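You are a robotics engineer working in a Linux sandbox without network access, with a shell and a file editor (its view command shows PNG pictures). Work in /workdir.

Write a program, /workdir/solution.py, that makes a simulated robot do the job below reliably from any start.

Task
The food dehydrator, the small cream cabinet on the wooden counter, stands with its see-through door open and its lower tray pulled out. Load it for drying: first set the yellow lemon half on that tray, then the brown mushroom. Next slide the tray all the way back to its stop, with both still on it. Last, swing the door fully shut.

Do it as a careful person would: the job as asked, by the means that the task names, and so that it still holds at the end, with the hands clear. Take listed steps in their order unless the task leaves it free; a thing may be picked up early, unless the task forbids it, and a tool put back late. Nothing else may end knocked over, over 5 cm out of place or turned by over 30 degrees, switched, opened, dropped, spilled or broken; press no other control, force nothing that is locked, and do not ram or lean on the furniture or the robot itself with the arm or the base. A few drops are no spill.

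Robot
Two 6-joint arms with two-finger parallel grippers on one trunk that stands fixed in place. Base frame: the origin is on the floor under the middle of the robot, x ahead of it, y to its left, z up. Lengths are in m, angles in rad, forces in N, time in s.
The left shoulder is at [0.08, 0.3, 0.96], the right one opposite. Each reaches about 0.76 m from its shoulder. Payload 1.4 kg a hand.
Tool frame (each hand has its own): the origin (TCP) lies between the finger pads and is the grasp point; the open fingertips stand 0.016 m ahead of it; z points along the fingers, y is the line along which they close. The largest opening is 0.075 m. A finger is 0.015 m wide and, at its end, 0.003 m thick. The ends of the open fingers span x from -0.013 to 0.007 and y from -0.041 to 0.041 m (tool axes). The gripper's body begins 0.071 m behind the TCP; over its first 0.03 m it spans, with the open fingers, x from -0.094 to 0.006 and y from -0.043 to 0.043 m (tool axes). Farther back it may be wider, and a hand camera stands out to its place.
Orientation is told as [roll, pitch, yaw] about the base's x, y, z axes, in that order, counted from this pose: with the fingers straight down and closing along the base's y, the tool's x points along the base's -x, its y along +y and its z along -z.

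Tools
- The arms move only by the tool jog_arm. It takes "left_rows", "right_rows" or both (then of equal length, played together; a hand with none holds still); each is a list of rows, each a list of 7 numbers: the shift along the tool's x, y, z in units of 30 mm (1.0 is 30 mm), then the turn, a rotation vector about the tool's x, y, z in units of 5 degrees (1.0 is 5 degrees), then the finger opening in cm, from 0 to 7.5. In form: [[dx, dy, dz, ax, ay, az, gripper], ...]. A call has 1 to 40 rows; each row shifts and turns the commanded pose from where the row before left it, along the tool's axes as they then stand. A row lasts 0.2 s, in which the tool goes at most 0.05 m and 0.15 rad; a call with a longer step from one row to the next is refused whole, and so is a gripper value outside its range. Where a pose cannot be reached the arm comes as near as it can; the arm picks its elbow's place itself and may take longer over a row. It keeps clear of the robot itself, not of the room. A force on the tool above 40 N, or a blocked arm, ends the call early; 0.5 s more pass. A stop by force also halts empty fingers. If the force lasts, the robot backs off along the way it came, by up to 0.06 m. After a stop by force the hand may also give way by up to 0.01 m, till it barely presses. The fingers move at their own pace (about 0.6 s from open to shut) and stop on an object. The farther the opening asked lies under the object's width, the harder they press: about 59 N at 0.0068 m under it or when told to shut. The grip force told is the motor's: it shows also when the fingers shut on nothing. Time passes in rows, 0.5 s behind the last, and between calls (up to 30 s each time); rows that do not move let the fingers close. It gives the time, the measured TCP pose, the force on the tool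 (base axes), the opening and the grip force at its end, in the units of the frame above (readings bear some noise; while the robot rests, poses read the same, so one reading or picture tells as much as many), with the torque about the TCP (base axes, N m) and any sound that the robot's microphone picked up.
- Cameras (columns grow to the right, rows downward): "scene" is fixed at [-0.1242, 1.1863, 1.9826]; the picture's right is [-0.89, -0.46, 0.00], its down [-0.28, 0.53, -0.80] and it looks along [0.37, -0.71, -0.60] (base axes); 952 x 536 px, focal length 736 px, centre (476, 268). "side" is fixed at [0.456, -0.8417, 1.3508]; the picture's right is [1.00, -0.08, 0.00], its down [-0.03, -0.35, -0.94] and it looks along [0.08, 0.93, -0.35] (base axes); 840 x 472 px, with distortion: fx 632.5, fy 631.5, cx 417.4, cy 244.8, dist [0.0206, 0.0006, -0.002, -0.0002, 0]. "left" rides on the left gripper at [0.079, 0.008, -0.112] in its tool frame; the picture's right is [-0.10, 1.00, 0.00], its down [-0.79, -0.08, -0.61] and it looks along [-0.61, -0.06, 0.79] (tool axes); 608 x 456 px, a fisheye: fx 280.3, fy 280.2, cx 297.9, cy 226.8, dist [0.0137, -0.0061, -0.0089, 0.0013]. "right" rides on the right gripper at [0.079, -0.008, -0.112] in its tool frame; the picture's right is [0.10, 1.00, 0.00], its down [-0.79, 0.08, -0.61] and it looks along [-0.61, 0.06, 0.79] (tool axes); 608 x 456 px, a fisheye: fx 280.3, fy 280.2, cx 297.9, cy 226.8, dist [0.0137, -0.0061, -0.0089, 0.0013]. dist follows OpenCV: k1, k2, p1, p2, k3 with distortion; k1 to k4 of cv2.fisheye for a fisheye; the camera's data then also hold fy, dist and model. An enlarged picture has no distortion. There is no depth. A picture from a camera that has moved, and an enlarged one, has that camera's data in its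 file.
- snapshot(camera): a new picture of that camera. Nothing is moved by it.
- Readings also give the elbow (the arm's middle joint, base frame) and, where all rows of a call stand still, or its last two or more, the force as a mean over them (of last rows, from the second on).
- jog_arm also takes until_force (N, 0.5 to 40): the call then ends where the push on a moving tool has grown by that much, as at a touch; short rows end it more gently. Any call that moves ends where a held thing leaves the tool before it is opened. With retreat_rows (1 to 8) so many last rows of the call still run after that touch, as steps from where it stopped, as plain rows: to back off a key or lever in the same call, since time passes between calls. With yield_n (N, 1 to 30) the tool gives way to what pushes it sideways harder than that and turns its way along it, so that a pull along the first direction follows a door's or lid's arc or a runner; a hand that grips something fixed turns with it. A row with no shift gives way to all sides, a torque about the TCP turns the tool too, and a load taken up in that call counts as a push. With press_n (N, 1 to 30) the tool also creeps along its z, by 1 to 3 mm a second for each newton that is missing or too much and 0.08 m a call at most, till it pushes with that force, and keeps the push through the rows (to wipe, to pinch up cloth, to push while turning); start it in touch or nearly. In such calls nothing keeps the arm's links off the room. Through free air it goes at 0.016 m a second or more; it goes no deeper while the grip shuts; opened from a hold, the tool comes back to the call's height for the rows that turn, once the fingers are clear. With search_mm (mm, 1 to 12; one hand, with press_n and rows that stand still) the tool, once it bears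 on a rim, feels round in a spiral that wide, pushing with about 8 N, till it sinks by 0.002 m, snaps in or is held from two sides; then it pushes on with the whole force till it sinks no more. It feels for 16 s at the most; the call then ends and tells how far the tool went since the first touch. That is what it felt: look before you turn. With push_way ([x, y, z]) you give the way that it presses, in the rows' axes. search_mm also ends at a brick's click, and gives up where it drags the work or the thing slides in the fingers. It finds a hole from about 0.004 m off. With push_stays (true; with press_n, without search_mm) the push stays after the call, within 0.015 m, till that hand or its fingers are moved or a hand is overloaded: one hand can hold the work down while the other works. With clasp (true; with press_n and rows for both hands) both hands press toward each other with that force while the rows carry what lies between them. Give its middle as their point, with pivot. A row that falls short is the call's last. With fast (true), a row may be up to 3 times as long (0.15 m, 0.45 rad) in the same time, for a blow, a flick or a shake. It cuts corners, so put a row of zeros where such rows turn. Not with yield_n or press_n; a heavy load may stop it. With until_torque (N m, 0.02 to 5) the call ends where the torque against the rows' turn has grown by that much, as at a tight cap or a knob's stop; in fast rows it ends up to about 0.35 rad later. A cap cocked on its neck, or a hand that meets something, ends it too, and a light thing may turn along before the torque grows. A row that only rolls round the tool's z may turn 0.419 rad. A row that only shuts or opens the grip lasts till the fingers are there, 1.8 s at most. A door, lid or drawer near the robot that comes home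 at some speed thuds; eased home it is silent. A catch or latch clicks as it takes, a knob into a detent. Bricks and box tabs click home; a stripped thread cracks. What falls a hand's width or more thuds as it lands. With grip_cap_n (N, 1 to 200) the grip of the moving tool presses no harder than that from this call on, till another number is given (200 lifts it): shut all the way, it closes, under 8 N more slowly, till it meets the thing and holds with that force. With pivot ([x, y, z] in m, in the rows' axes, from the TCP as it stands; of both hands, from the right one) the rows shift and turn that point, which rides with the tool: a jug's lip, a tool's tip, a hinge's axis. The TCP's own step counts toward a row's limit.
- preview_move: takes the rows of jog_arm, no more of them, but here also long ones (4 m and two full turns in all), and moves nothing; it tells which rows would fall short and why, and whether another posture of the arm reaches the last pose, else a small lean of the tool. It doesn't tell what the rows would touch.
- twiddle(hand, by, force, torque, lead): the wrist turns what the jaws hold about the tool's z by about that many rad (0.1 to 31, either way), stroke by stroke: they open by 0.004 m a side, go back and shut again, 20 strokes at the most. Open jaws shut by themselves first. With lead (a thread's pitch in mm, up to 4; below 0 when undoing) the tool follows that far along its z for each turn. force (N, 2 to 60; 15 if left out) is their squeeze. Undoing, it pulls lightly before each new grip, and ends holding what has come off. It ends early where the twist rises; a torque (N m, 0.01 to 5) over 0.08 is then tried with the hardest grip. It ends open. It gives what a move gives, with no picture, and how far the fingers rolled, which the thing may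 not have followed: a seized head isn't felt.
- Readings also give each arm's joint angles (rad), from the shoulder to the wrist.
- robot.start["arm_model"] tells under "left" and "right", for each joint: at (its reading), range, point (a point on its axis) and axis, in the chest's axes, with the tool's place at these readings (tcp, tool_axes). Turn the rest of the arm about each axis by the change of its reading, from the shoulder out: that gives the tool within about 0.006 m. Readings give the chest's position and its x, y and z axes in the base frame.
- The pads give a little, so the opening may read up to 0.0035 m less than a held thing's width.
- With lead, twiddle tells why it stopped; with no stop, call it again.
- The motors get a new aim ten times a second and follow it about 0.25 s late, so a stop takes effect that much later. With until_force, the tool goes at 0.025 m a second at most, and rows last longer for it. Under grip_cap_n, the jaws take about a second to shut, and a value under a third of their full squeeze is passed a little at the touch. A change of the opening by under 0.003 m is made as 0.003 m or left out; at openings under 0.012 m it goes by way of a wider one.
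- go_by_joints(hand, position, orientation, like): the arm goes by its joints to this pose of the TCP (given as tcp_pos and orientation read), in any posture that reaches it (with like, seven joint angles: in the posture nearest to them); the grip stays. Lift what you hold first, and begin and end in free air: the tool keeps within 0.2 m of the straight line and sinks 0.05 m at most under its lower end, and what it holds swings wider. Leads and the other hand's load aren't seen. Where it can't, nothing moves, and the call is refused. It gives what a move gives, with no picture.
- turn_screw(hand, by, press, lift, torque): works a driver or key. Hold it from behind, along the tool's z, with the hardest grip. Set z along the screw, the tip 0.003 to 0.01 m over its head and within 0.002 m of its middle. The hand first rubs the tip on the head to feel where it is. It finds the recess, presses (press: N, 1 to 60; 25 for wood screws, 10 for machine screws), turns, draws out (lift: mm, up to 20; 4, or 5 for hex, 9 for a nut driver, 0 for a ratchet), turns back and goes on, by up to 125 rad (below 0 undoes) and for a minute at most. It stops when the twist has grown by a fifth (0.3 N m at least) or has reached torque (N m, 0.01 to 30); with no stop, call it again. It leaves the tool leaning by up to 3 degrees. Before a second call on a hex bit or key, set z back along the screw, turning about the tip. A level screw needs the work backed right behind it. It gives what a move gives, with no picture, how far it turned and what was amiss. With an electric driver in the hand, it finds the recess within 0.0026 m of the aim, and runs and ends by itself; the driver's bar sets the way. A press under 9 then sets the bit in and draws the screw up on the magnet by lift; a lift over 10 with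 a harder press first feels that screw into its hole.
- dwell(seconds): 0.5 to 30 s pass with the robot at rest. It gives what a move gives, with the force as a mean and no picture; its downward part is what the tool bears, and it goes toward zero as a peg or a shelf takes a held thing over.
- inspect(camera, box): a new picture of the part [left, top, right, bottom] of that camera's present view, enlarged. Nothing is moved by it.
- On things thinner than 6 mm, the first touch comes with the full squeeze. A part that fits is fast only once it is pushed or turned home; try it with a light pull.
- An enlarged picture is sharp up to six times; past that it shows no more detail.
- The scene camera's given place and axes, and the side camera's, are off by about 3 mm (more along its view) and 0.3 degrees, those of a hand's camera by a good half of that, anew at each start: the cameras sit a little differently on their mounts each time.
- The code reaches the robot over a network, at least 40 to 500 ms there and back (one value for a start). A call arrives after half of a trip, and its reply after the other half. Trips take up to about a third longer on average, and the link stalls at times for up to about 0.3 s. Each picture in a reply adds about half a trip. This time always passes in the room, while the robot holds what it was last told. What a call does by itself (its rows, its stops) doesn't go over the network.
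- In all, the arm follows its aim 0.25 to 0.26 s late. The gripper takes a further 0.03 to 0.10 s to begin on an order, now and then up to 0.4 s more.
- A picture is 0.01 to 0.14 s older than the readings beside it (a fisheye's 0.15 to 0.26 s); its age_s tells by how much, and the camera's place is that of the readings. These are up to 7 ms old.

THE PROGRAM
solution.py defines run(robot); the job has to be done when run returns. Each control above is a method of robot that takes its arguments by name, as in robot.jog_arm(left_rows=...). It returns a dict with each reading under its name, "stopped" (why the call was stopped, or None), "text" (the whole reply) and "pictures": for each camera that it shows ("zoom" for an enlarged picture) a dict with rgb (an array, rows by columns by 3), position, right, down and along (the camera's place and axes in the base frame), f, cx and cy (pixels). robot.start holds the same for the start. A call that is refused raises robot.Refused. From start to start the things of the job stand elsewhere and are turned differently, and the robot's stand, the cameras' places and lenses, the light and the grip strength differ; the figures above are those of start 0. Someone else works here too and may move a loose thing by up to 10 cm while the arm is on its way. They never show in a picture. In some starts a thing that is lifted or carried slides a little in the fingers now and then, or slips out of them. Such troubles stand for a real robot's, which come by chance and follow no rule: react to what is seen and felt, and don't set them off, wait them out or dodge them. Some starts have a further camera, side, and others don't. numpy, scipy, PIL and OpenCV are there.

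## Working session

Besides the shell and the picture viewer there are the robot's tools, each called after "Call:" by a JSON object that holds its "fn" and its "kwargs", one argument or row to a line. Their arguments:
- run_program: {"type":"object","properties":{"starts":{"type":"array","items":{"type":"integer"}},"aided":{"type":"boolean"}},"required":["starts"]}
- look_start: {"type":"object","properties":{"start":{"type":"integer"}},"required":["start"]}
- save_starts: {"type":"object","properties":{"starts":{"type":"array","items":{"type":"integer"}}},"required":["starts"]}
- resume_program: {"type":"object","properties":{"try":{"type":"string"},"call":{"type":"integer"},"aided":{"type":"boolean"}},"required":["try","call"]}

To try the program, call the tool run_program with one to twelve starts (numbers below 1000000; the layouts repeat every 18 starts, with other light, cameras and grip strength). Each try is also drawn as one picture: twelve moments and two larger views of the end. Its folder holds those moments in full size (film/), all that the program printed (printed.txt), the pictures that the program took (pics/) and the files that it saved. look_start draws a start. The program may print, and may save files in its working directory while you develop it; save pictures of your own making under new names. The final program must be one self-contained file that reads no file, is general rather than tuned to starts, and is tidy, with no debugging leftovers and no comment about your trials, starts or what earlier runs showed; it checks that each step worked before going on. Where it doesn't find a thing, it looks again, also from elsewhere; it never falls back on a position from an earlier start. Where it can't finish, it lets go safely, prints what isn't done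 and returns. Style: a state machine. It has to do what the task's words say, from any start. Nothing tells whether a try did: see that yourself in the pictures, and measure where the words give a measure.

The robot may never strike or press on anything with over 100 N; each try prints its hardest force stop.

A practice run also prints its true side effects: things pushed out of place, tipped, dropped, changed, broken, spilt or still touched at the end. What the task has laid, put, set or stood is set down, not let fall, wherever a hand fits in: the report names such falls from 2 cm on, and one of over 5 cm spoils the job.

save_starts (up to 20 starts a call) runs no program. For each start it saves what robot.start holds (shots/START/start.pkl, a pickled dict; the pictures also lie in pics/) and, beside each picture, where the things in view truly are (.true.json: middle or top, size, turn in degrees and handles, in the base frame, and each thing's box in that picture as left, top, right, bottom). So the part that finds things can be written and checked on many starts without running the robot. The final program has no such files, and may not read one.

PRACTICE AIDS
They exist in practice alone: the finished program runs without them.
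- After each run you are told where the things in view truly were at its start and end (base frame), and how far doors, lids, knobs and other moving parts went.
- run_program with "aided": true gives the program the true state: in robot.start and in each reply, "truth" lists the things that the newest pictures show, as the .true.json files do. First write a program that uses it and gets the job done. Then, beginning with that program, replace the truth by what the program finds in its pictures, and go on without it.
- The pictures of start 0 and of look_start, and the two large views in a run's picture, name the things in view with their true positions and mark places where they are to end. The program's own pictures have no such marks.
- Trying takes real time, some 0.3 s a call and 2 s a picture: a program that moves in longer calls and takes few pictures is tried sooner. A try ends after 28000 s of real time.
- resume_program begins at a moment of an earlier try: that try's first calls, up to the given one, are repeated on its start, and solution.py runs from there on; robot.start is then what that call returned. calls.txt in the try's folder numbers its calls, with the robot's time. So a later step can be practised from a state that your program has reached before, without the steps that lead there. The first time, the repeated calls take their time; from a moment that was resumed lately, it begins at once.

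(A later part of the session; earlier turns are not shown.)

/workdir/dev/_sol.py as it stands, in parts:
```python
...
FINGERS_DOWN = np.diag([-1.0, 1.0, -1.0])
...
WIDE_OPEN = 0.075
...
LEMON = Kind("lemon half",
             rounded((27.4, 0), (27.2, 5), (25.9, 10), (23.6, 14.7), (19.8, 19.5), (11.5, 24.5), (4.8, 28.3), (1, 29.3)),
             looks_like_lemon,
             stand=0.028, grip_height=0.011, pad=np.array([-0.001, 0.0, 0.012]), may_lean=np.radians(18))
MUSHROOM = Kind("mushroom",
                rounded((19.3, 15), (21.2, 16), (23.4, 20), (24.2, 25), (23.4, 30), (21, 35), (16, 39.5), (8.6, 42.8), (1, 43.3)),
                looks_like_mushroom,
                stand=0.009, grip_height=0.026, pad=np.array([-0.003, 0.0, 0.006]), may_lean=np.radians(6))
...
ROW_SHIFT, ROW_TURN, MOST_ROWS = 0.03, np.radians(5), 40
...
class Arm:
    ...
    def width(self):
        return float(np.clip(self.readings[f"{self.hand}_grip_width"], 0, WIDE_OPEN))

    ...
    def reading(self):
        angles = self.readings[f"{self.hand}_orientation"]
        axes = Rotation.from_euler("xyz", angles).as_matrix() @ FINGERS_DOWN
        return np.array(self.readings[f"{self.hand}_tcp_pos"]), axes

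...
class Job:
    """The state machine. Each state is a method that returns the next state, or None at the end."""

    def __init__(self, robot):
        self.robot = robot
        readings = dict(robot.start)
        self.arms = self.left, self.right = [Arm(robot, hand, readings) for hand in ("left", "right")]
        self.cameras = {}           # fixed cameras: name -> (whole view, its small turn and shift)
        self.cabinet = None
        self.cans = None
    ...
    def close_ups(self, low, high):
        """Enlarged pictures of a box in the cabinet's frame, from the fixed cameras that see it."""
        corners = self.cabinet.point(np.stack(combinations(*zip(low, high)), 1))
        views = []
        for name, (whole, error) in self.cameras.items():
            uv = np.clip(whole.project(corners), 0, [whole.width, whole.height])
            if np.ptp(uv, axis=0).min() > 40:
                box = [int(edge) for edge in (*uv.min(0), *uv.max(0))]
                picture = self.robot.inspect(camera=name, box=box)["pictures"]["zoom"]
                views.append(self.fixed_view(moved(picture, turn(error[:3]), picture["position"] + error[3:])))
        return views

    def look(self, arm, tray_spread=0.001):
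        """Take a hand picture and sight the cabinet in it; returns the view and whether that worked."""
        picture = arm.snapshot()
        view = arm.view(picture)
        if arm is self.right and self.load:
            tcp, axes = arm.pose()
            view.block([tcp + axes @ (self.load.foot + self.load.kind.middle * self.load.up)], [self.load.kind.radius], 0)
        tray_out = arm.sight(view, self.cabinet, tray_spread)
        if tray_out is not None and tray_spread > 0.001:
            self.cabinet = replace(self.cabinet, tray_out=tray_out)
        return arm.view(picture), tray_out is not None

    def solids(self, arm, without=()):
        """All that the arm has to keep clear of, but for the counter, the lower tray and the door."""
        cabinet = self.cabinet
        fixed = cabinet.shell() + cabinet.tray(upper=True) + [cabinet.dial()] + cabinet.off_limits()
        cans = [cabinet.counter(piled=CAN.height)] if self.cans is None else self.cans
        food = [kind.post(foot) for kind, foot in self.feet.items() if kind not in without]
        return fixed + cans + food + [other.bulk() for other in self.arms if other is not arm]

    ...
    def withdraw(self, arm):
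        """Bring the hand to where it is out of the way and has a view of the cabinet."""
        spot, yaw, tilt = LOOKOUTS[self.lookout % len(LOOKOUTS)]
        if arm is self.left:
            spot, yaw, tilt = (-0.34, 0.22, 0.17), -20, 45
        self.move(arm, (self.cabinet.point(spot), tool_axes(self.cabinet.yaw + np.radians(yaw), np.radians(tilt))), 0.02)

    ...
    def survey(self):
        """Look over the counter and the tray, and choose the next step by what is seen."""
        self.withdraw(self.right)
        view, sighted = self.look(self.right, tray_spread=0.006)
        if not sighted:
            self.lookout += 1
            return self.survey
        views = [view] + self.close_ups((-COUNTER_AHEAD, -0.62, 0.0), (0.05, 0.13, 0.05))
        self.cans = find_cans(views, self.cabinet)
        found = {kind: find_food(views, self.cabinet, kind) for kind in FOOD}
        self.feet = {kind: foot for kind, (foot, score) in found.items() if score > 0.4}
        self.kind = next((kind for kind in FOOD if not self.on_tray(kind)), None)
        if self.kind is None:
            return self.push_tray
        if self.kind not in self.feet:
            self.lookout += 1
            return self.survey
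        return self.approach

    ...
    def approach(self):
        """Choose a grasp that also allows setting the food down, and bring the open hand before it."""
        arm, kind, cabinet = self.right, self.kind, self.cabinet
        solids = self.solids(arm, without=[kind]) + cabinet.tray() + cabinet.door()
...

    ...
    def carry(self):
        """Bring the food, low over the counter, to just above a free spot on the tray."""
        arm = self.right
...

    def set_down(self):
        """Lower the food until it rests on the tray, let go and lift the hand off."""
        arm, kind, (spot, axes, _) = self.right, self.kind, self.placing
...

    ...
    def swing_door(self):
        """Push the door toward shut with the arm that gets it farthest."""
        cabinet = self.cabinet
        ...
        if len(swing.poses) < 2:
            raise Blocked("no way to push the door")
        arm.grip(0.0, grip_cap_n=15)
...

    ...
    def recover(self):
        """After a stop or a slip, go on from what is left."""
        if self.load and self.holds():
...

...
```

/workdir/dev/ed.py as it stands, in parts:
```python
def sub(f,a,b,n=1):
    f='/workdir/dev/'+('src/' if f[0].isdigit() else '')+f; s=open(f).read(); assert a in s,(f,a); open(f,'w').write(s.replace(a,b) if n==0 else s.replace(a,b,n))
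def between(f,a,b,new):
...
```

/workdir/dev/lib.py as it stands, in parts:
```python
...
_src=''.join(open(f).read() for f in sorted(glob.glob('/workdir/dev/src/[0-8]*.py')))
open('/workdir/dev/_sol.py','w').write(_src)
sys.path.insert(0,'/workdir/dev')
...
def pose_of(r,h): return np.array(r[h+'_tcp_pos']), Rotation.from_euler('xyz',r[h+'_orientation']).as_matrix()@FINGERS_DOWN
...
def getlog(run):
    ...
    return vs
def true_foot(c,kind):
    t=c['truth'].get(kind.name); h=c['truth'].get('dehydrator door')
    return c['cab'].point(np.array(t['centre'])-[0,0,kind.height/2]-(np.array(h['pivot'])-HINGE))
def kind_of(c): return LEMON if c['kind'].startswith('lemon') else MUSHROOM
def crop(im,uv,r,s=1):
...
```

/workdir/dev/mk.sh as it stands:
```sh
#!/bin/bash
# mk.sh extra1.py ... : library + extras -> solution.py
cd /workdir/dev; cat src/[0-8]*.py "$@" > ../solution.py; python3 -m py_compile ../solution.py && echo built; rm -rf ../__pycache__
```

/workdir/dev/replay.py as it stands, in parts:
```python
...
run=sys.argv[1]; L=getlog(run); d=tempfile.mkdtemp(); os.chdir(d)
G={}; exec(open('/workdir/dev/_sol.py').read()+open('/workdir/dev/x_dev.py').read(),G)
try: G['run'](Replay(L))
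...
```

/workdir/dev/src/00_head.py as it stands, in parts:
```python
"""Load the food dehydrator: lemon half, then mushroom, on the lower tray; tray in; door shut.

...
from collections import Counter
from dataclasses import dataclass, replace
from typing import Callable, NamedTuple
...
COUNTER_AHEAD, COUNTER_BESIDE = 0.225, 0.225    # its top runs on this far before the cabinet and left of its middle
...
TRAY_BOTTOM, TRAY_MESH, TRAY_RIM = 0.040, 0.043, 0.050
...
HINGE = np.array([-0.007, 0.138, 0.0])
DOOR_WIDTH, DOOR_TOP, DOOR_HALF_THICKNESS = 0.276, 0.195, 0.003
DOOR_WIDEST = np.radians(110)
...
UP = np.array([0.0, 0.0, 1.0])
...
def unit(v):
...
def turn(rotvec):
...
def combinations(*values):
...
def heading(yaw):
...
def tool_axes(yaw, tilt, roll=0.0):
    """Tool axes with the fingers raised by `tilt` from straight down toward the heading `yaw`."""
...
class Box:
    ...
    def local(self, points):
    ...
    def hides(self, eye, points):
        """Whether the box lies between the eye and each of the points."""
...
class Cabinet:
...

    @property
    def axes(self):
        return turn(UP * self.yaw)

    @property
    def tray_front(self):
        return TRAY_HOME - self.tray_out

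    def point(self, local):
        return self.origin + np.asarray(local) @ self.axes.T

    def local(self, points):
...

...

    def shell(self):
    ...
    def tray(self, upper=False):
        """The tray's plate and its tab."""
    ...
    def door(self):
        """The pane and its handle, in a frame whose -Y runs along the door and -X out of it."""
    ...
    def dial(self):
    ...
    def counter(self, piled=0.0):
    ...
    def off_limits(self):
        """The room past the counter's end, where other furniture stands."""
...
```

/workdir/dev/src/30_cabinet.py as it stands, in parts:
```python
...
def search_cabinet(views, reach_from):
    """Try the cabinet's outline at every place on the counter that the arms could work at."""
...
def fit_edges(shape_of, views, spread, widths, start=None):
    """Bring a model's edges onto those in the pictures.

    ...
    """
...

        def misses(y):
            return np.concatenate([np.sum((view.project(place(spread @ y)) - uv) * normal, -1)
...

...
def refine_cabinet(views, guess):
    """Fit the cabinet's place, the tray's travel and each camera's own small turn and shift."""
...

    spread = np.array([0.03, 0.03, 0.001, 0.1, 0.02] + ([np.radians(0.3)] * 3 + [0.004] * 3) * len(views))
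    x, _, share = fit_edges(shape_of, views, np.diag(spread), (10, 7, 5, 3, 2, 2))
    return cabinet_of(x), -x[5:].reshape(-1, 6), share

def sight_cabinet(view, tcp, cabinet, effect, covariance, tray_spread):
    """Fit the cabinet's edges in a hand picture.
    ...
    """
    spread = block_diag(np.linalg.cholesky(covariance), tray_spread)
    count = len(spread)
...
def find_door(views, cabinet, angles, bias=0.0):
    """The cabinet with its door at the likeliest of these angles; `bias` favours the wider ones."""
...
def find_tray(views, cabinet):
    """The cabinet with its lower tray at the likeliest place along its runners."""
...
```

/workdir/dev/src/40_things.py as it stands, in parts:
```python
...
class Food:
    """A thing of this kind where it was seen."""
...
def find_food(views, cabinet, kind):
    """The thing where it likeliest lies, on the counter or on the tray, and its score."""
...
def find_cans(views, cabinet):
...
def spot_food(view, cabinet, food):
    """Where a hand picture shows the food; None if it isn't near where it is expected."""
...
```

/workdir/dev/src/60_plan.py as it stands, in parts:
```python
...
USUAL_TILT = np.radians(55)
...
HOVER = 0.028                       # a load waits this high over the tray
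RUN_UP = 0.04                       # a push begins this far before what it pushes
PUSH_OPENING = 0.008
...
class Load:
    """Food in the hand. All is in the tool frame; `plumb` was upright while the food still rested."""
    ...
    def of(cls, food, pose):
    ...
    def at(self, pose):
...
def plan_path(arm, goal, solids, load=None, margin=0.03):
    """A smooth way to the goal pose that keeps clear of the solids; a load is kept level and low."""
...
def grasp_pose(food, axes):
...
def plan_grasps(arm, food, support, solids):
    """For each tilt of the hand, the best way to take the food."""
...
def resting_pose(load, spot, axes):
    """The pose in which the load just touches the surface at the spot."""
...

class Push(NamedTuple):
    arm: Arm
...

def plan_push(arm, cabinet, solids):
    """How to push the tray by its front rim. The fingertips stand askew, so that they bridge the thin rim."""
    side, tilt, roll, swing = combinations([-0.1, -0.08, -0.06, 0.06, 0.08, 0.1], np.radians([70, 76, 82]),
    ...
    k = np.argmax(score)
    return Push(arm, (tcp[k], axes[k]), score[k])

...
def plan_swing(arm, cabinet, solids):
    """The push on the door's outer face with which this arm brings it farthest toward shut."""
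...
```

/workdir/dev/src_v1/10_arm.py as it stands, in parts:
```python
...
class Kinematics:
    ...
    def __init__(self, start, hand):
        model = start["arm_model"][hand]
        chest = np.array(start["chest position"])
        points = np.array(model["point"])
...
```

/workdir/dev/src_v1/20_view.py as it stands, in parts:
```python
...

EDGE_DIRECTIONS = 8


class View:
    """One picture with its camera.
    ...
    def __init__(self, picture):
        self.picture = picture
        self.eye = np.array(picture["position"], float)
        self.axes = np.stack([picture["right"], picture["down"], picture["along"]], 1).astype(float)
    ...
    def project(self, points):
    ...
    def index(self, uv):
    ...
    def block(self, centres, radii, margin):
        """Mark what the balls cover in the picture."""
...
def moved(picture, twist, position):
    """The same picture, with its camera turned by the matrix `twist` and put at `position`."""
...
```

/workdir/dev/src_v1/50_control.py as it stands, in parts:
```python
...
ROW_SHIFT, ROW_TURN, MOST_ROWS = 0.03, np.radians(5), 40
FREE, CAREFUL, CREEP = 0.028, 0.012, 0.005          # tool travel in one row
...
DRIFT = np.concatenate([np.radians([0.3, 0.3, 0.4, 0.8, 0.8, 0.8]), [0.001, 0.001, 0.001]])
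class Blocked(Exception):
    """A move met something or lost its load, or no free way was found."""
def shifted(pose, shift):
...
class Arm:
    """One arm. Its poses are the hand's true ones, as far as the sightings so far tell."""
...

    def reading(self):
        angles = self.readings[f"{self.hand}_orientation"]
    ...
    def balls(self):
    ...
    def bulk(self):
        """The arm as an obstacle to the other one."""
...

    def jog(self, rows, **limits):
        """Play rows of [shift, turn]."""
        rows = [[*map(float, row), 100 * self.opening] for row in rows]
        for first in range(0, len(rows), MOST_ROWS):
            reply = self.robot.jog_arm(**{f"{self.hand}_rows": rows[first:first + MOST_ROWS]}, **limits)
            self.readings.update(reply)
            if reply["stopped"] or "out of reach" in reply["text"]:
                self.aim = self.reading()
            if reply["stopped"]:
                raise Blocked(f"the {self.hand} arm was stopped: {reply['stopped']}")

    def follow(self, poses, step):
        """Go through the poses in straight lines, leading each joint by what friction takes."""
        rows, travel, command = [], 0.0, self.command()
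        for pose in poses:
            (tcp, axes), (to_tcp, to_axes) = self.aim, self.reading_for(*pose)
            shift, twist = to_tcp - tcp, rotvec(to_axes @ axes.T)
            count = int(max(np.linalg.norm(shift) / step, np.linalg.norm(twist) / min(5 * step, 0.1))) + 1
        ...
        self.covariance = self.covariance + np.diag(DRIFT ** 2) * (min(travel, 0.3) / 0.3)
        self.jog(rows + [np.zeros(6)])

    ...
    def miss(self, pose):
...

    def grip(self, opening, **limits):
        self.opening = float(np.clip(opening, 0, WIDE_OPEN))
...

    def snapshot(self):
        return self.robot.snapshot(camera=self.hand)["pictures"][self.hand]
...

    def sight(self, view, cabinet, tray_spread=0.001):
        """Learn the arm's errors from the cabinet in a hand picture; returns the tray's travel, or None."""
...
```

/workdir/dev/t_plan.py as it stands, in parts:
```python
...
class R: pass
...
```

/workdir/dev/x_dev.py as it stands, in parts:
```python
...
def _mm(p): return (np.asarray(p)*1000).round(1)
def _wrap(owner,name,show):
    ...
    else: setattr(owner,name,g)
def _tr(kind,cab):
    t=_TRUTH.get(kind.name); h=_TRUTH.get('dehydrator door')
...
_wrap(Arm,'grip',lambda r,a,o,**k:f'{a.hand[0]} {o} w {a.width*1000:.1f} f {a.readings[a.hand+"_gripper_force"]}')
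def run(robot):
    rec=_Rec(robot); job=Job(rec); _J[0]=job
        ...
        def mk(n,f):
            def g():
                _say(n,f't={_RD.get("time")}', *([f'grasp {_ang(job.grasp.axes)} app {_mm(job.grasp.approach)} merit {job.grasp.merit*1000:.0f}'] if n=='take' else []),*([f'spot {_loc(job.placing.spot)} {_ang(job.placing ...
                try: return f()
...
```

```bash
cd /workdir/dev; python3 - <<'E'
import sys; sys.path.insert(0,'/workdir/dev')
from ed import *
f='50_control.py'
between(f,"    @property\n    def force","    def reading(self)",'''    @property
    def holds(self):
        """Whether the fingers press on something as thick as the food."""
        return self.width > 0.025 and self.readings[f"{self.hand}_gripper_force"] > 0.45

    @property
    def force(self):
        return np.array(self.readings[f"{self.hand}_wrist_force"])

''')
between(f,"    def jog(self","    def follow",'''    def jog(self, rows, **limits):
        """Play rows of [shift, turn]; returns why they were stopped, or None."""
        rows = [[*map(float, row), 100 * self.opening] for row in rows]
        for first in range(0, len(rows), MOST_ROWS):
            try:
                reply = self.robot.jog_arm(**{f"{self.hand}_rows": rows[first:first + MOST_ROWS]}, **limits)
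            except self.robot.Refused as refusal:
                reply = {"stopped": str(refusal)}
            self.readings.update(reply)
            if reply["stopped"]:
                self.aim, self.drag = self.reading(), np.zeros(6)
                return reply["stopped"]
            if "out of reach" in reply["text"]:
                self.aim = self.reading()
        return None

''')
between(f,"        self.jog(rows + [np.zeros(6)])","    def miss",'''        stopped = self.jog(rows + [np.zeros(6)])
        if stopped:
            raise Blocked(f"the {self.hand} arm: {stopped}")

    def go(self, poses, step, within=0.005):
        """Go through the poses in free air, then make up for what the soft joints leave of the last one."""
        self.follow(poses, step)
        for _ in range(3):
            self.aim = self.reading()
            if self.miss(poses[-1]) < within:
                break
            self.follow(poses[-1:], CAREFUL)

    def slide(self, pose, way, stations, step):
        """Go along a line to these distances past the pose, steering back onto the line at each."""
        for distance in stations:
            self.follow([shifted(pose, distance * way)], step)
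            stray = self.reading()[0] - self.aim[0]
            self.aim = shifted(self.aim, np.clip(stray - (stray @ way) * way, -0.008, 0.008))

    def press(self, pose, way):
        """Push on from just before the pose until the hand gets no farther; returns how far past it that is."""
        reached = []
        for depth in np.arange(-0.005, 0.05, 0.003):
            self.follow([shifted(pose, depth * way)], CREEP)
            reached.append((self.pose()[0] - pose[0]) @ way)
            stalled = len(reached) > 3 and reached[-1] - reached[-4] < 0.0025 and reached[-1] > -0.008
            if stalled or reached[-1] > 0.014 or -self.force @ way > 32:
                break
        return reached[-1]

''')
between(f,"    def grip(self","    def snapshot",'''    def open_to(self, opening):
        self.opening = opening
        self.jog([np.zeros(6)] * 2, grip_cap_n=FIRM_GRIP)

    def shut(self, force):
        self.opening = 0.0
        self.jog([np.zeros(6)] * 3, grip_cap_n=force)

''')
between(f,"    def sight(self",None,'''    def sight(self, view, cabinet):
        """Learn the arm's errors from the cabinet in a hand picture; returns whether that worked."""
        effect = self.kinematics.effect(*self.reading())
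        change, covariance, share = sight_cabinet(view, self.pose()[0], cabinet, effect, self.covariance)
        if share < 0.55:
            return False
        self.errors = self.errors + change[:-1]
        self.covariance = covariance[:-1, :-1] + np.diag(DRIFT ** 2) * 0.1
        return True
''')
sub(f,"        self.jog([np.zeros(6)] * 2, grip_cap_n=FIRM_GRIP)","        self.jog([np.zeros(6)] * 2)")
sub('30_cabinet.py',"def sight_cabinet(view, tcp, cabinet, effect, covariance, tray_spread):","def sight_cabinet(view, tcp, cabinet, effect, covariance):")
sub('30_cabinet.py',"np.linalg.cholesky(covariance), tray_spread)","np.linalg.cholesky(covariance), 0.002)")
sub('30_cabinet.py',"""    spread = np.array([0.03, 0.03, 0.001, 0.1, 0.02] + ([np.radians(0.3)] * 3 + [0.004] * 3) * len(views))
""","""    doubts = [[np.radians(3)] * 3 + [0.008] * 3 if view.model == "fisheye" else [np.radians(0.3)] * 3 + [0.004] * 3
              for view in views]
    spread = np.concatenate([[0.03, 0.03, 0.001, 0.1, 0.02], *doubts])
""")
E
cat > src/80_job.py <<'E'


# ------------------------------------------------------------------ the job

FOOD = (LEMON, MUSHROOM)            # in the order in which they go on the tray
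LOOKOUTS = [((-0.30, -0.26, 0.17), 10, 42), ((-0.30, -0.16, 0.15), 5, 44), ((-0.30, -0.40, 0.17), 15, 40)]
LEFT_LOOKOUT = ((-0.34, 0.22, 0.17), -20, 45)       # place in the cabinet's frame, heading and tilt in degrees
KNUCKLE_FORCE = 15.0                # squeeze of the empty fingers while they push
MOST_VISITS = 16


class Job:
    """The state machine. Each state is a method that returns the next state, or None at the end."""

    def __init__(self, robot):
        self.robot = robot
        readings = dict(robot.start)
        self.arms = self.left, self.right = [Arm(robot, hand, readings) for hand in ("left", "right")]
        self.pictures = {name: picture for name, picture in robot.start["pictures"].items() if name in FIXED_CAMERAS}
        self.cameras = {}           # fixed cameras: name -> (whole view, its small turn and shift)
        self.cabinet = self.cans = None
        self.food = {}              # kind -> where it was last seen, unless it is in the hand
        self.lookout = 0
        self.kind = self.grasp = self.load = self.placing = None
        self.tray_pressed = self.tray_in = self.door_shut = False

    def run(self):
        state, visits = self.locate, Counter()
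        while state:
            visits[state] += 1
            if visits[state] > MOST_VISITS:
                state = self.give_up
            try:
                state = state()
            except Blocked as trouble:
                print(trouble)
                state = self.recover

    # ---- looking and moving

    def fixed_view(self, picture):
        view = View(picture)
        for arm in self.arms:
            view.block(*arm.balls(), 0.012)
        return view

    def close_ups(self, low, high):
        """Enlarged pictures of a box in the cabinet's frame, from the fixed cameras that see it."""
        corners = self.cabinet.point(np.stack(combinations(*zip(low, high)), 1))
        views = []
        for name, (whole, error) in self.cameras.items():
            uv = np.clip(whole.project(corners), 0, [whole.width, whole.height])
            if np.ptp(uv, axis=0).min() > 40:
                box = [int(edge) for edge in (*uv.min(0), *uv.max(0))]
                picture = self.robot.inspect(camera=name, box=box)["pictures"]["zoom"]
                views.append(self.fixed_view(moved(picture, turn(error[:3]), picture["position"] + error[3:])))
        return views

    def look(self, arm):
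        """Take a hand picture and sight the cabinet in it; returns the view and whether that worked."""
        picture = arm.snapshot()
        view = arm.view(picture)
        if arm is self.right and self.load:
            view.block([self.load.at(arm.pose()).middle], [self.load.kind.radius], 0.004)
        sighted = arm.sight(view, self.cabinet)
        return arm.view(picture), sighted

    def solids(self, arm, without=()):
        """All that the arm has to keep clear of, but for the counter, the lower tray and the door."""
        cabinet = self.cabinet
        fixed = cabinet.shell() + cabinet.tray(upper=True) + [cabinet.dial()] + cabinet.off_limits()
        cans = [cabinet.counter(piled=CAN_HEIGHT)] if self.cans is None else self.cans
        food = [food.bulk() for kind, food in self.food.items() if kind not in without]
        return fixed + cans + food + [other.bulk() for other in self.arms if other is not arm]

    def move(self, arm, goal, within=0.005):
        load = self.load if arm is self.right else None
        solids = self.solids(arm) + [self.cabinet.counter()] + self.cabinet.tray() + self.cabinet.door()
        arm.go(plan_path(arm, goal, solids, load), CAREFUL if load else FREE, within)

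    def withdraw(self, arm):
        """Bring the hand to where it is out of the way and has a view of the cabinet."""
        spot, yaw, tilt = LEFT_LOOKOUT if arm is self.left else LOOKOUTS[self.lookout % len(LOOKOUTS)]
        goal = self.cabinet.point(spot), tool_axes(self.cabinet.yaw + np.radians(yaw), np.radians(tilt))
        if arm.miss(goal) > 0.03:
            self.move(arm, goal, 0.02)

    def on_tray(self, kind):
        return kind in self.food and self.cabinet.local(self.food[kind].foot)[2] > TRAY_MESH / 2

    def plan_placing(self, load):
        solids = self.solids(self.right, without=[load.kind]) + [self.cabinet.counter()] + self.cabinet.door()
        waiting = [kind for kind in FOOD if kind is not load.kind and not self.on_tray(kind)]
        return plan_placing(self.right, load, self.cabinet, solids, *waiting)

    def check_load(self, view):
        """See where the food sits in the fingers now, as it may have slid."""
        arm = self.right
        if not arm.holds:
            raise Blocked(f"the {self.kind.name} has slipped out")
        tcp, axes = arm.pose()
        food = spot_food(view, self.cabinet, self.load.at((tcp, axes)))
        if food:
            self.load = replace(self.load, middle=(food.middle - tcp) @ axes)

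    # ---- states

    def locate(self):
        """Find the cabinet and its open door."""
        views = {name: self.fixed_view(picture) if name in FIXED_CAMERAS else self.right.view(picture)
                 for name, picture in self.pictures.items()}
        guess = search_cabinet(list(views.values()), self.robot.start["chest position"])
        cabinet, errors, share = refine_cabinet(list(views.values()), guess)
        if share < 0.55:
            return self.look_around
        self.cabinet = cabinet
        self.cameras = {name: (views[name], error) for name, error in zip(views, errors) if name in FIXED_CAMERAS}
        views = self.close_ups((-0.3, 0.0, 0.0), (0.0, 0.27, DOOR_TOP))
        self.cabinet = find_door(views, cabinet, DOOR_WIDEST - np.radians(np.arange(40)), bias=0.15)
        return self.survey

    def look_around(self):
        """Raise the right hand close to the chest, look ahead with it, and take new fixed pictures."""
        arm = self.right
        self.lookout += 1
        spot = arm.kinematics.base + [0.27, 0.06 * (self.lookout % 3), 0.16]
        above = np.array([*arm.pose()[0][:2], spot[2]]), arm.pose()[1]
        arm.go([above, (spot, tool_axes(0.25, np.radians(42)))], FREE, 0.02)
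        self.pictures = {name: self.robot.snapshot(camera=name)["pictures"][name] for name in {*self.pictures, "right"}}
        return self.locate

    def survey(self):
        """Look over the counter and the tray, and choose the next step by what is seen."""
        self.withdraw(self.right)
        view, sighted = self.look(self.right)
        if not sighted:
            return self.look_again
        views = [view] + self.close_ups((-COUNTER_AHEAD, -0.62, 0.0), (0.05, 0.13, 0.05))
        self.cabinet = find_tray(views, self.cabinet)
        self.cans = find_cans(views, self.cabinet)
        found = [find_food(views, self.cabinet, kind) for kind in FOOD]
        self.food = {food.kind: food for food, score in found if score > 0.4}
        self.kind = next((kind for kind in FOOD if not self.on_tray(kind)), None)
        if self.kind:
            return self.approach if self.kind in self.food else self.look_again
        self.tray_in = self.tray_pressed and self.cabinet.tray_out < 0.008
        return self.swing_door if self.tray_in else self.push_tray

    def look_again(self):
        """Survey from the next lookout."""
        self.lookout += 1
        return self.survey

    def approach(self):
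        """Choose a grasp that also allows setting the food down, and bring the open hand before it."""
        arm, food, cabinet = self.right, self.food[self.kind], self.cabinet
        solids = self.solids(arm, without=[self.kind]) + cabinet.tray() + cabinet.door()
        grasps = plan_grasps(arm, food, cabinet.counter(), solids)
        grasps = sorted(grasps, key=lambda grasp: 0.004 * abs(grasp.load.level_tilt - USUAL_TILT) - grasp.merit)[:5]
        self.grasp = max(grasps, key=lambda grasp: min(grasp.merit, self.plan_placing(grasp.load).merit) + grasp.merit)
        if self.grasp.merit < -0.004:
            print(f"no way to take the {self.kind.name}")
            return self.look_again
        arm.open_to(WIDE_OPEN if self.grasp.merit > 0.012 else self.kind.release)
        self.move(arm, shifted(grasp_pose(food, self.grasp.axes), self.grasp.approach))
        return self.close_in

    def close_in(self):
        """Bring the fingers round the food, guided by the hand's camera."""
        arm, (axes, approach, _, _), planned = self.right, self.grasp, self.food[self.kind]
        food = spot_food(self.look(arm)[0], self.cabinet, planned)
        if food is None or np.linalg.norm(food.middle - planned.middle) > 0.02:
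            return self.survey
        length = np.linalg.norm(approach)
        for start, within in ((length, 0.005), (0.02, 0.006), (0.02, 0.009)):
            pose = grasp_pose(food, axes)
            arm.go([shifted(pose, start * unit(approach))], CAREFUL, 0.01)
            arm.slide(pose, -unit(approach), [-0.45 * start, -0.2 * start, 0.0], CREEP)
            food = spot_food(arm.view(arm.snapshot()), self.cabinet, food)
            if food is None:
                break
            self.food[self.kind] = food
            if np.linalg.norm(grasp_pose(food, axes)[0] - arm.pose()[0]) < within:
                return self.take
        arm.follow([shifted(pose, approach)], CAREFUL)
        return self.survey

    def take(self):
        """Grip the food lightly and lift it a little."""
        arm, pose, approach = self.right, self.right.pose(), self.grasp.approach
        arm.shut(self.kind.squeeze)
        if not arm.holds:
            arm.open_to(self.kind.release)
            arm.follow([shifted(pose, approach)], CAREFUL)
            return self.survey
        self.load = Load.of(self.food.pop(self.kind), pose)
        arm.follow([shifted(pose, 0.008 * UP), shifted(pose, 0.6 * approach + 0.008 * UP)], CREEP)
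        return self.carry

    def carry(self):
        """Bring the food, low over the counter, to just above a free spot on the tray."""
        arm = self.right
        self.check_load(self.look(arm)[0])
        self.placing = self.plan_placing(self.load)
        self.move(arm, shifted(resting_pose(self.load, self.placing.spot, self.placing.axes), HOVER * UP))
        return self.set_down

    def set_down(self):
        """Lower the food until it rests on the tray, let go and lift the hand off."""
        arm = self.right
        self.check_load(self.look(arm)[0])
        pose = resting_pose(self.load, self.placing.spot, self.placing.axes)
        arm.slide(pose, -UP, [-0.016, -0.008], CREEP)
        arm.aim = arm.reading()
        arm.follow([shifted(pose, -0.002 * UP)], CREEP)
        if arm.pose()[0][2] > pose[0][2] + 0.002:
            arm.follow([shifted(pose, -0.006 * UP)], CREEP)
        self.food[self.kind], self.load = self.load.at(arm.pose()), None
        arm.open_to(self.kind.release)
        arm.follow([shifted(pose, HOVER * UP)], CREEP)
        return self.survey

    def push_tray(self):
        """Push the tray by its front rim until it goes no farther."""
        arm, cabinet = self.right, self.cabinet
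        inward, travel = cabinet.axes[:, 0], cabinet.tray_out
        home = plan_push(arm, cabinet, self.solids(arm, without=FOOD) + [cabinet.counter()] + cabinet.door())
        arm.open_to(PUSH_OPENING)
        self.move(arm, shifted(home, -(travel + RUN_UP) * inward))
        self.look(arm)
        stations = [-travel - 0.024, -travel - 0.01, *np.arange(0.015 - travel, -0.01, 0.045)]
        arm.slide(home, inward, stations + [-0.008], 0.008)
        reached = arm.press(home, inward)
        self.tray_pressed = abs(reached) < 0.012
        self.cabinet = replace(cabinet, tray_out=0.0 if self.tray_pressed else travel)
        self.food = {}
        arm.go([shifted(home, -(self.cabinet.tray_out + 0.06) * inward)], CAREFUL, 0.01)
        return self.survey

    def swing_door(self):
        """Push the door toward shut with the arm that gets it farthest."""
        cabinet = self.cabinet
        swings = [plan_swing(arm, cabinet, self.solids(arm) + [cabinet.counter()]) for arm in self.arms]
        arm, poses, end_angle, _ = max(swings, key=lambda swing: swing.merit)
        inward = heading(cabinet.yaw - end_angle)
        if len(poses) < 2:
            raise Blocked("no way to push the door")
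        arm.shut(KNUCKLE_FORCE)
        self.move(arm, poses[0], 0.01)
        self.look(arm)
        if end_angle > 0:
            arm.follow(poses, CAREFUL)
        else:
            arm.follow(poses[:-1], CAREFUL)
            arm.press(poses[-1], inward)
        arm.follow([shifted(poses[-1], -0.04 * inward)], CAREFUL)
        self.cabinet = replace(cabinet, door_angle=end_angle)
        self.withdraw(arm)
        return self.check_door

    def check_door(self):
        """See how far the door stands open."""
        views = [self.look(arm)[0] for arm in self.arms] + self.close_ups((-0.2, -0.15, 0.0), (0.0, 0.15, DOOR_TOP))
        self.cabinet = find_door(views, self.cabinet, np.arange(0, DOOR_WIDEST, np.radians(0.5)))
        for arm in self.arms:
            self.withdraw(arm)
        self.door_shut = self.cabinet.door_angle < np.radians(1.2)
        return None if self.door_shut else self.swing_door

    def recover(self):
        """After a stop or a slip, go on from what is left."""
        arm = self.right
        if self.cabinet is None:
            return self.give_up
        if self.tray_in:
            return self.check_door
        if self.load:
            arm.follow([shifted(arm.pose(), 0.012 * UP)], CREEP)
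            if arm.holds:
                return self.carry
            self.load = None
        return self.survey

    def give_up(self):
        """Set down what is held, take the hands away and tell what is left undone."""
        arm = self.right
        with suppress(Blocked):
            if self.load and arm.holds:
                foot = self.load.at(arm.pose()).foot
                over_tray = self.cabinet.tray()[0].hides(foot, foot - UP)
                drop = self.cabinet.local(foot)[2] - over_tray * TRAY_MESH
                arm.follow([shifted(arm.pose(), -drop * UP)], CREEP)
        with suppress(Blocked):
            if self.load:
                self.load = None
                arm.open_to(WIDE_OPEN)
                arm.follow([shifted(arm.pose(), HOVER * UP)], CREEP)
        for arm in self.arms if self.cabinet else []:
            with suppress(Blocked):
                self.withdraw(arm)
        steps = {f"{kind.name} on the tray": self.on_tray(kind) for kind in FOOD}
        steps.update({"tray slid in": self.tray_in, "door shut": self.door_shut})
        print("Not done:", ", ".join(step for step, done in steps.items() if not done))


def run(robot):
    Job(robot).run()
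E
python3 - <<'E'
import sys; sys.path.insert(0,'/workdir/dev')
from ed import *
sub('00_head.py',"from dataclasses","from contextlib import suppress\nfrom dataclasses")
sub('20_view.py',"EDGE_DIRECTIONS = 8\n",'FIXED_CAMERAS = ("scene", "side")\nEDGE_DIRECTIONS = 8\n')
between('60_plan.py','class Push(','def plan_push','')
sub('60_plan.py','''"""How to push the tray by its front rim. The fingertips stand askew, so that they bridge the thin rim."""''','''"""The pose that ends the push on the tray's front rim. The fingertips stand askew, to bridge the thin rim."""''')
sub('60_plan.py',"    return Push(arm, (tcp[k], axes[k]), score[k])","    return tcp[k], axes[k]")
s=open('x_dev.py').read()
i=s.index("def _tr("); j=s.index("def run(robot)")
s=s[:i]+'''def _tr(kind):
    t=_TRUTH.get(kind.name); h=_TRUTH.get('dehydrator door')
    if not t or not h: return ''
    return f"true {_mm(np.array(t['centre'])-(np.array(h['pivot'])-HINGE))} tilt {t.get('tilt')}"
def _fd(f): return None if f is None else f"{_loc(f.middle-(f.kind.middle-f.kind.height/2)*f.axis)} tilt {np.degrees(np.arccos(np.clip(f.axis[2],-1,1))):.0f}"
def _ang(R): return np.degrees([np.arctan2(R[1,2],R[0,2]),np.arccos(-R[2,2])]).round(1)
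_J=[None]
def _loc(p): return _mm(_J[0].cabinet.local(p)) if _J[0].cabinet else _mm(p)
G=globals()
_CASES=[]
def _pv(v): return {'pic':{**v.picture,'rgb':cv2.imencode('.png',v.picture['rgb'])[1]},'blocked':cv2.imencode('.png',v.blocked)[1]}
def _keep(name):
    f=G[name]
    def g(v,c,*a,**kw):
        more=dict(kind=a[0].kind.name,middle=a[0].middle,axis=a[0].axis) if name=='spot_food' else {}
        _CASES.append(dict(fn=name,n=len(_LOG)-1,views=[_pv(x) for x in (v if isinstance(v,list) else [v])],cab=vars(c),truth=dict(_TRUTH),held=_J[0].load is not None,pose=_J[0].right.pose(),width=_J[0].right.width,**more))
        return f(v,c,*a,**kw)
    G[name]=g
_sight0=Arm.sight
def _sight(a,view,cab,*x,**k):
    before=a.pose(); cov=a.covariance; r=_sight0(a,view,cab,*x,**k)
    _CASES.append(dict(fn='sight',n=len(_LOG)-1,views=[_pv(view)],cab=vars(cab),hand=a.hand,base=a.kinematics.base,reading=a.reading(),before=before,cov=cov,pose=a.pose(),ok=r,held=_J[0].load is not None,truth=dict(_TRUTH),drag=a.drag.copy(),width=a.width))
    return r
Arm.sight=_sight
_keep('spot_food'); _keep('find_tray'); _keep('find_door')
_wrap(G,'find_food',lambda r,v,c,k,*a:f'{k.name} {_fd(r[0])} score {r[1]:.2f} {_tr(k)}')
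_wrap(G,'spot_food',lambda r,v,c,f:f'{f.kind.name} {_fd(r)} {"" if r is None else _mm(r.middle-f.middle)} {_tr(f.kind)}')
_wrap(G,'find_cans',lambda r,v,c,*a:[_mm(c.local(p.foot))[:2].round().tolist() for p in r])
_wrap(G,'sight_cabinet',lambda r,v,tcp,c,e,*a:f'share {r[2]:.2f} shift {_mm((e@r[0][:-1])[3:])} turn {np.degrees((e@r[0][:-1])[:3])}')
_wrap(G,'find_door',lambda r,*a,**k:f'{np.degrees(r.door_angle):.1f} true {_TRUTH.get("dehydrator door",{}).get("now")}')
_wrap(G,'find_tray',lambda r,*a,**k:f'{1000*r.tray_out:.0f} true {_TRUTH.get("lower dehydrator tray",{}).get("now")}')
_wrap(Arm,'follow',lambda r,a,P,st,*x,**k:f'{a.hand[0]} at {_loc(a.pose()[0])} {_ang(a.pose()[1])} miss {_mm(a.pose()[0]-P[-1][0])} F {a.force} w {a.width*1000:.1f} f {a.readings[a.hand+"_gripper_force"]}')
_wrap(Arm,'press',lambda r,a,*x:f'reached {r*1000:.1f}')
_wrap(Arm,'shut',lambda r,a,o,**k:f'{a.hand[0]} {o} w {a.width*1000:.1f} f {a.readings[a.hand+"_gripper_force"]}')
'''+s[j:]
s=s.replace("if n=='take'","if n=='close_in'").replace("foot {_mm(job.load.foot)}","held {_mm(job.load.middle)}")
open('x_dev.py','w').write(s)
s=open('lib.py').read()
s=s[:s.index('def true_foot')]+'''def true_food(c,kind):
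    t=c['truth'].get(kind.name); h=c['truth'].get('dehydrator door')
    return Food(kind,c['cab'].point(np.array(t['centre'])+[0,0,kind.middle-kind.height/2]-(np.array(h['pivot'])-HINGE)),UP)
'''+s[s.index('def kind_of'):]
open('lib.py','w').write(s)
E
cat t_plan.py | head -30; python3 -m pyflakes --version 2>&1 | head -1; ./mk.sh x_dev.py
```

```text
from lib import *
class R: pass
for s in range(18):
    st,th=load(s); T=true_cab(th); r=R(); r.start=st; arm=Arm(r,'right',dict(st))
    foot=lambda n:np.array(th[n]['centre'][:2]+[.9])
    fixed=T.shell()+T.tray(True)+T.door()+[T.dial()]
    cans=[CAN.post(foot(n)) for n in th if ' can' in n]
    out=f'{s}'; t=time.time(); placed=[]
    for kind,other in((LEMON,MUSHROOM),(MUSHROOM,None)):
        sol=fixed+T.tray()+cans+([other.post(foot(other.name))] if other else [])
        G=plan_grasps(arm,kind,foot(kind.name),T.counter(),sol)
        ok=[f'{np.degrees(g.tilt):.0f}:{g.merit*1000:.0f}' for g in G if g.merit>-0.003]
        P=[plan_placing(arm,kind,T,np.radians(a),fixed+[T.counter()]+placed,other) for a in (40,45,50,55,60,65)]
        b=max(P[:4] if kind is MUSHROOM else P,key=lambda p:p.merit); placed=[kind.post(T.point(b.spot))]
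        out+=f'\n  {kind.name[:3]} grasp {" ".join(ok[::-1][:8])} | place '+' '.join(f'{p.merit*1000:.0f}' for p in P)+f' {b.spot[:2].round(3)}'
    print(out,f'{time.time()-t:.1f}s')
python3.13: No module named pyflakes
built
```

```bash
cd /workdir/dev; cat > smoke.py <<'E'
"""Loose replay: kinematic fake arm + pictures from the log nearest in pose; catches exceptions only."""
from lib import *
import tempfile
L=getlog(sys.argv[1]); st=L[0][2]
class Fake:
    class Refused(Exception): pass
    def __init__(s): s.start=st; s.r={k:v for k,v in st.items() if k!='pictures'}; s.P={h:pose_of(st,h) for h in('left','right')}
    def jog_arm(s,**k):
        for h in s.P:
            p,R=s.P[h]
            for row in k.get(h+'_rows',[]):
                assert np.linalg.norm(row[:3])*.03<=.05 and np.linalg.norm(row[3:6])*ROW_TURN<=.15,row
                p=p+R@np.array(row[:3])*.03; R=R@turn(np.array(row[3:6])*ROW_TURN); s.r[h+'_grip_width']=row[6]/100 or .05; s.r[h+'_gripper_force']=3.*(row[6]==0)
            s.P[h]=p,R; s.r[h+'_tcp_pos']=p; s.r[h+'_orientation']=Rotation.from_matrix(R@FINGERS_DOWN).as_euler('xyz')
        return {**s.r,'stopped':None,'text':''}
    def snapshot(s,camera): return next(r for n,k,r in L if n=='snapshot' and k['camera']==camera)
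    def inspect(s,camera,box): return min((x for x in L if x[0]=='inspect' and x[1]['camera']==camera),key=lambda x:np.abs(np.subtract(x[1]['box'],box)).sum())[2]
os.chdir(tempfile.mkdtemp()); G={}; exec(open('/workdir/dev/_sol.py').read()+open('/workdir/dev/x_dev.py').read(),G)
rec=G['_Rec'](Fake()); j=G['Job'](rec); G['_J'][0]=j
G['spot_food']=lambda v,c,f:f
G['Arm'].sight=lambda *a:True
t=time.time()
def do(n):
    global t
    r=getattr(j,n)(); print(n,'->',r and r.__name__,f'{time.time()-t:.1f}s'); t=time.time()
for n in 'locate survey approach close_in take carry set_down'.split(): do(n)
j.kind=G['MUSHROOM']
for n in 'approach close_in take recover carry set_down push_tray swing_door check_door give_up'.split(): do(n)
os.system('grep find_ dev.txt')
E
python3 smoke.py 007_start2
```

```text
    find_door #2 108.0 true 108.0
    find_tray #6 160 true 0.16
    find_cans #6 [[-117.0, -504.0], [-111.0, -588.0]]
    find_food #6 lemon half [ -71.6 -347.2   14.7] tilt 0 score 0.79 true [ -74. -348.   15.] tilt 0
    find_food #6 mushroom [-194.9 -431.9   23.1] tilt 0 score 0.73 true [-197. -433.   22.] tilt 0
    find_door #110 0.5 true 0.0
locate -> survey 2.4s
survey -> approach 5.6s
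approach -> close_in 5.1s
close_in -> take 0.1s
take -> carry 0.0s
carry -> set_down 3.2s
set_down -> survey 0.0s
approach -> close_in 4.6s
close_in -> take 0.1s
take -> carry 0.0s
recover -> carry 0.0s
carry -> set_down 3.3s
set_down -> survey 0.0s
push_tray -> survey 2.3s
swing_door -> check_door 4.5s
check_door -> None 3.5s
Not done: lemon half on the tray, mushroom on the tray, tray slid in
give_up -> None 0.0s
```

```bash
cd /workdir/dev; ./mk.sh x_dev.py; cat > rep.sh <<'E'
#!/bin/bash
# rep.sh NNN : one line of states per start
for d in /workdir/runs/$1_start*; do echo "$(basename $d): $(grep -E '^[a-z]|BLOCKED|heard|Error|  press' $d/dev.txt | sed -E 's/ t=.*//; s/ +! [0-9]+ //; s/ +press #[0-9]+ reached//; s/; the commanded.*//; s/.heard.: //' | cut -c1-90 | tr '\n' ' ' | sed 's/survey approach close_in take carry set_down/PICK/g')"; done
E
chmod +x rep.sh
```

```text
built
```

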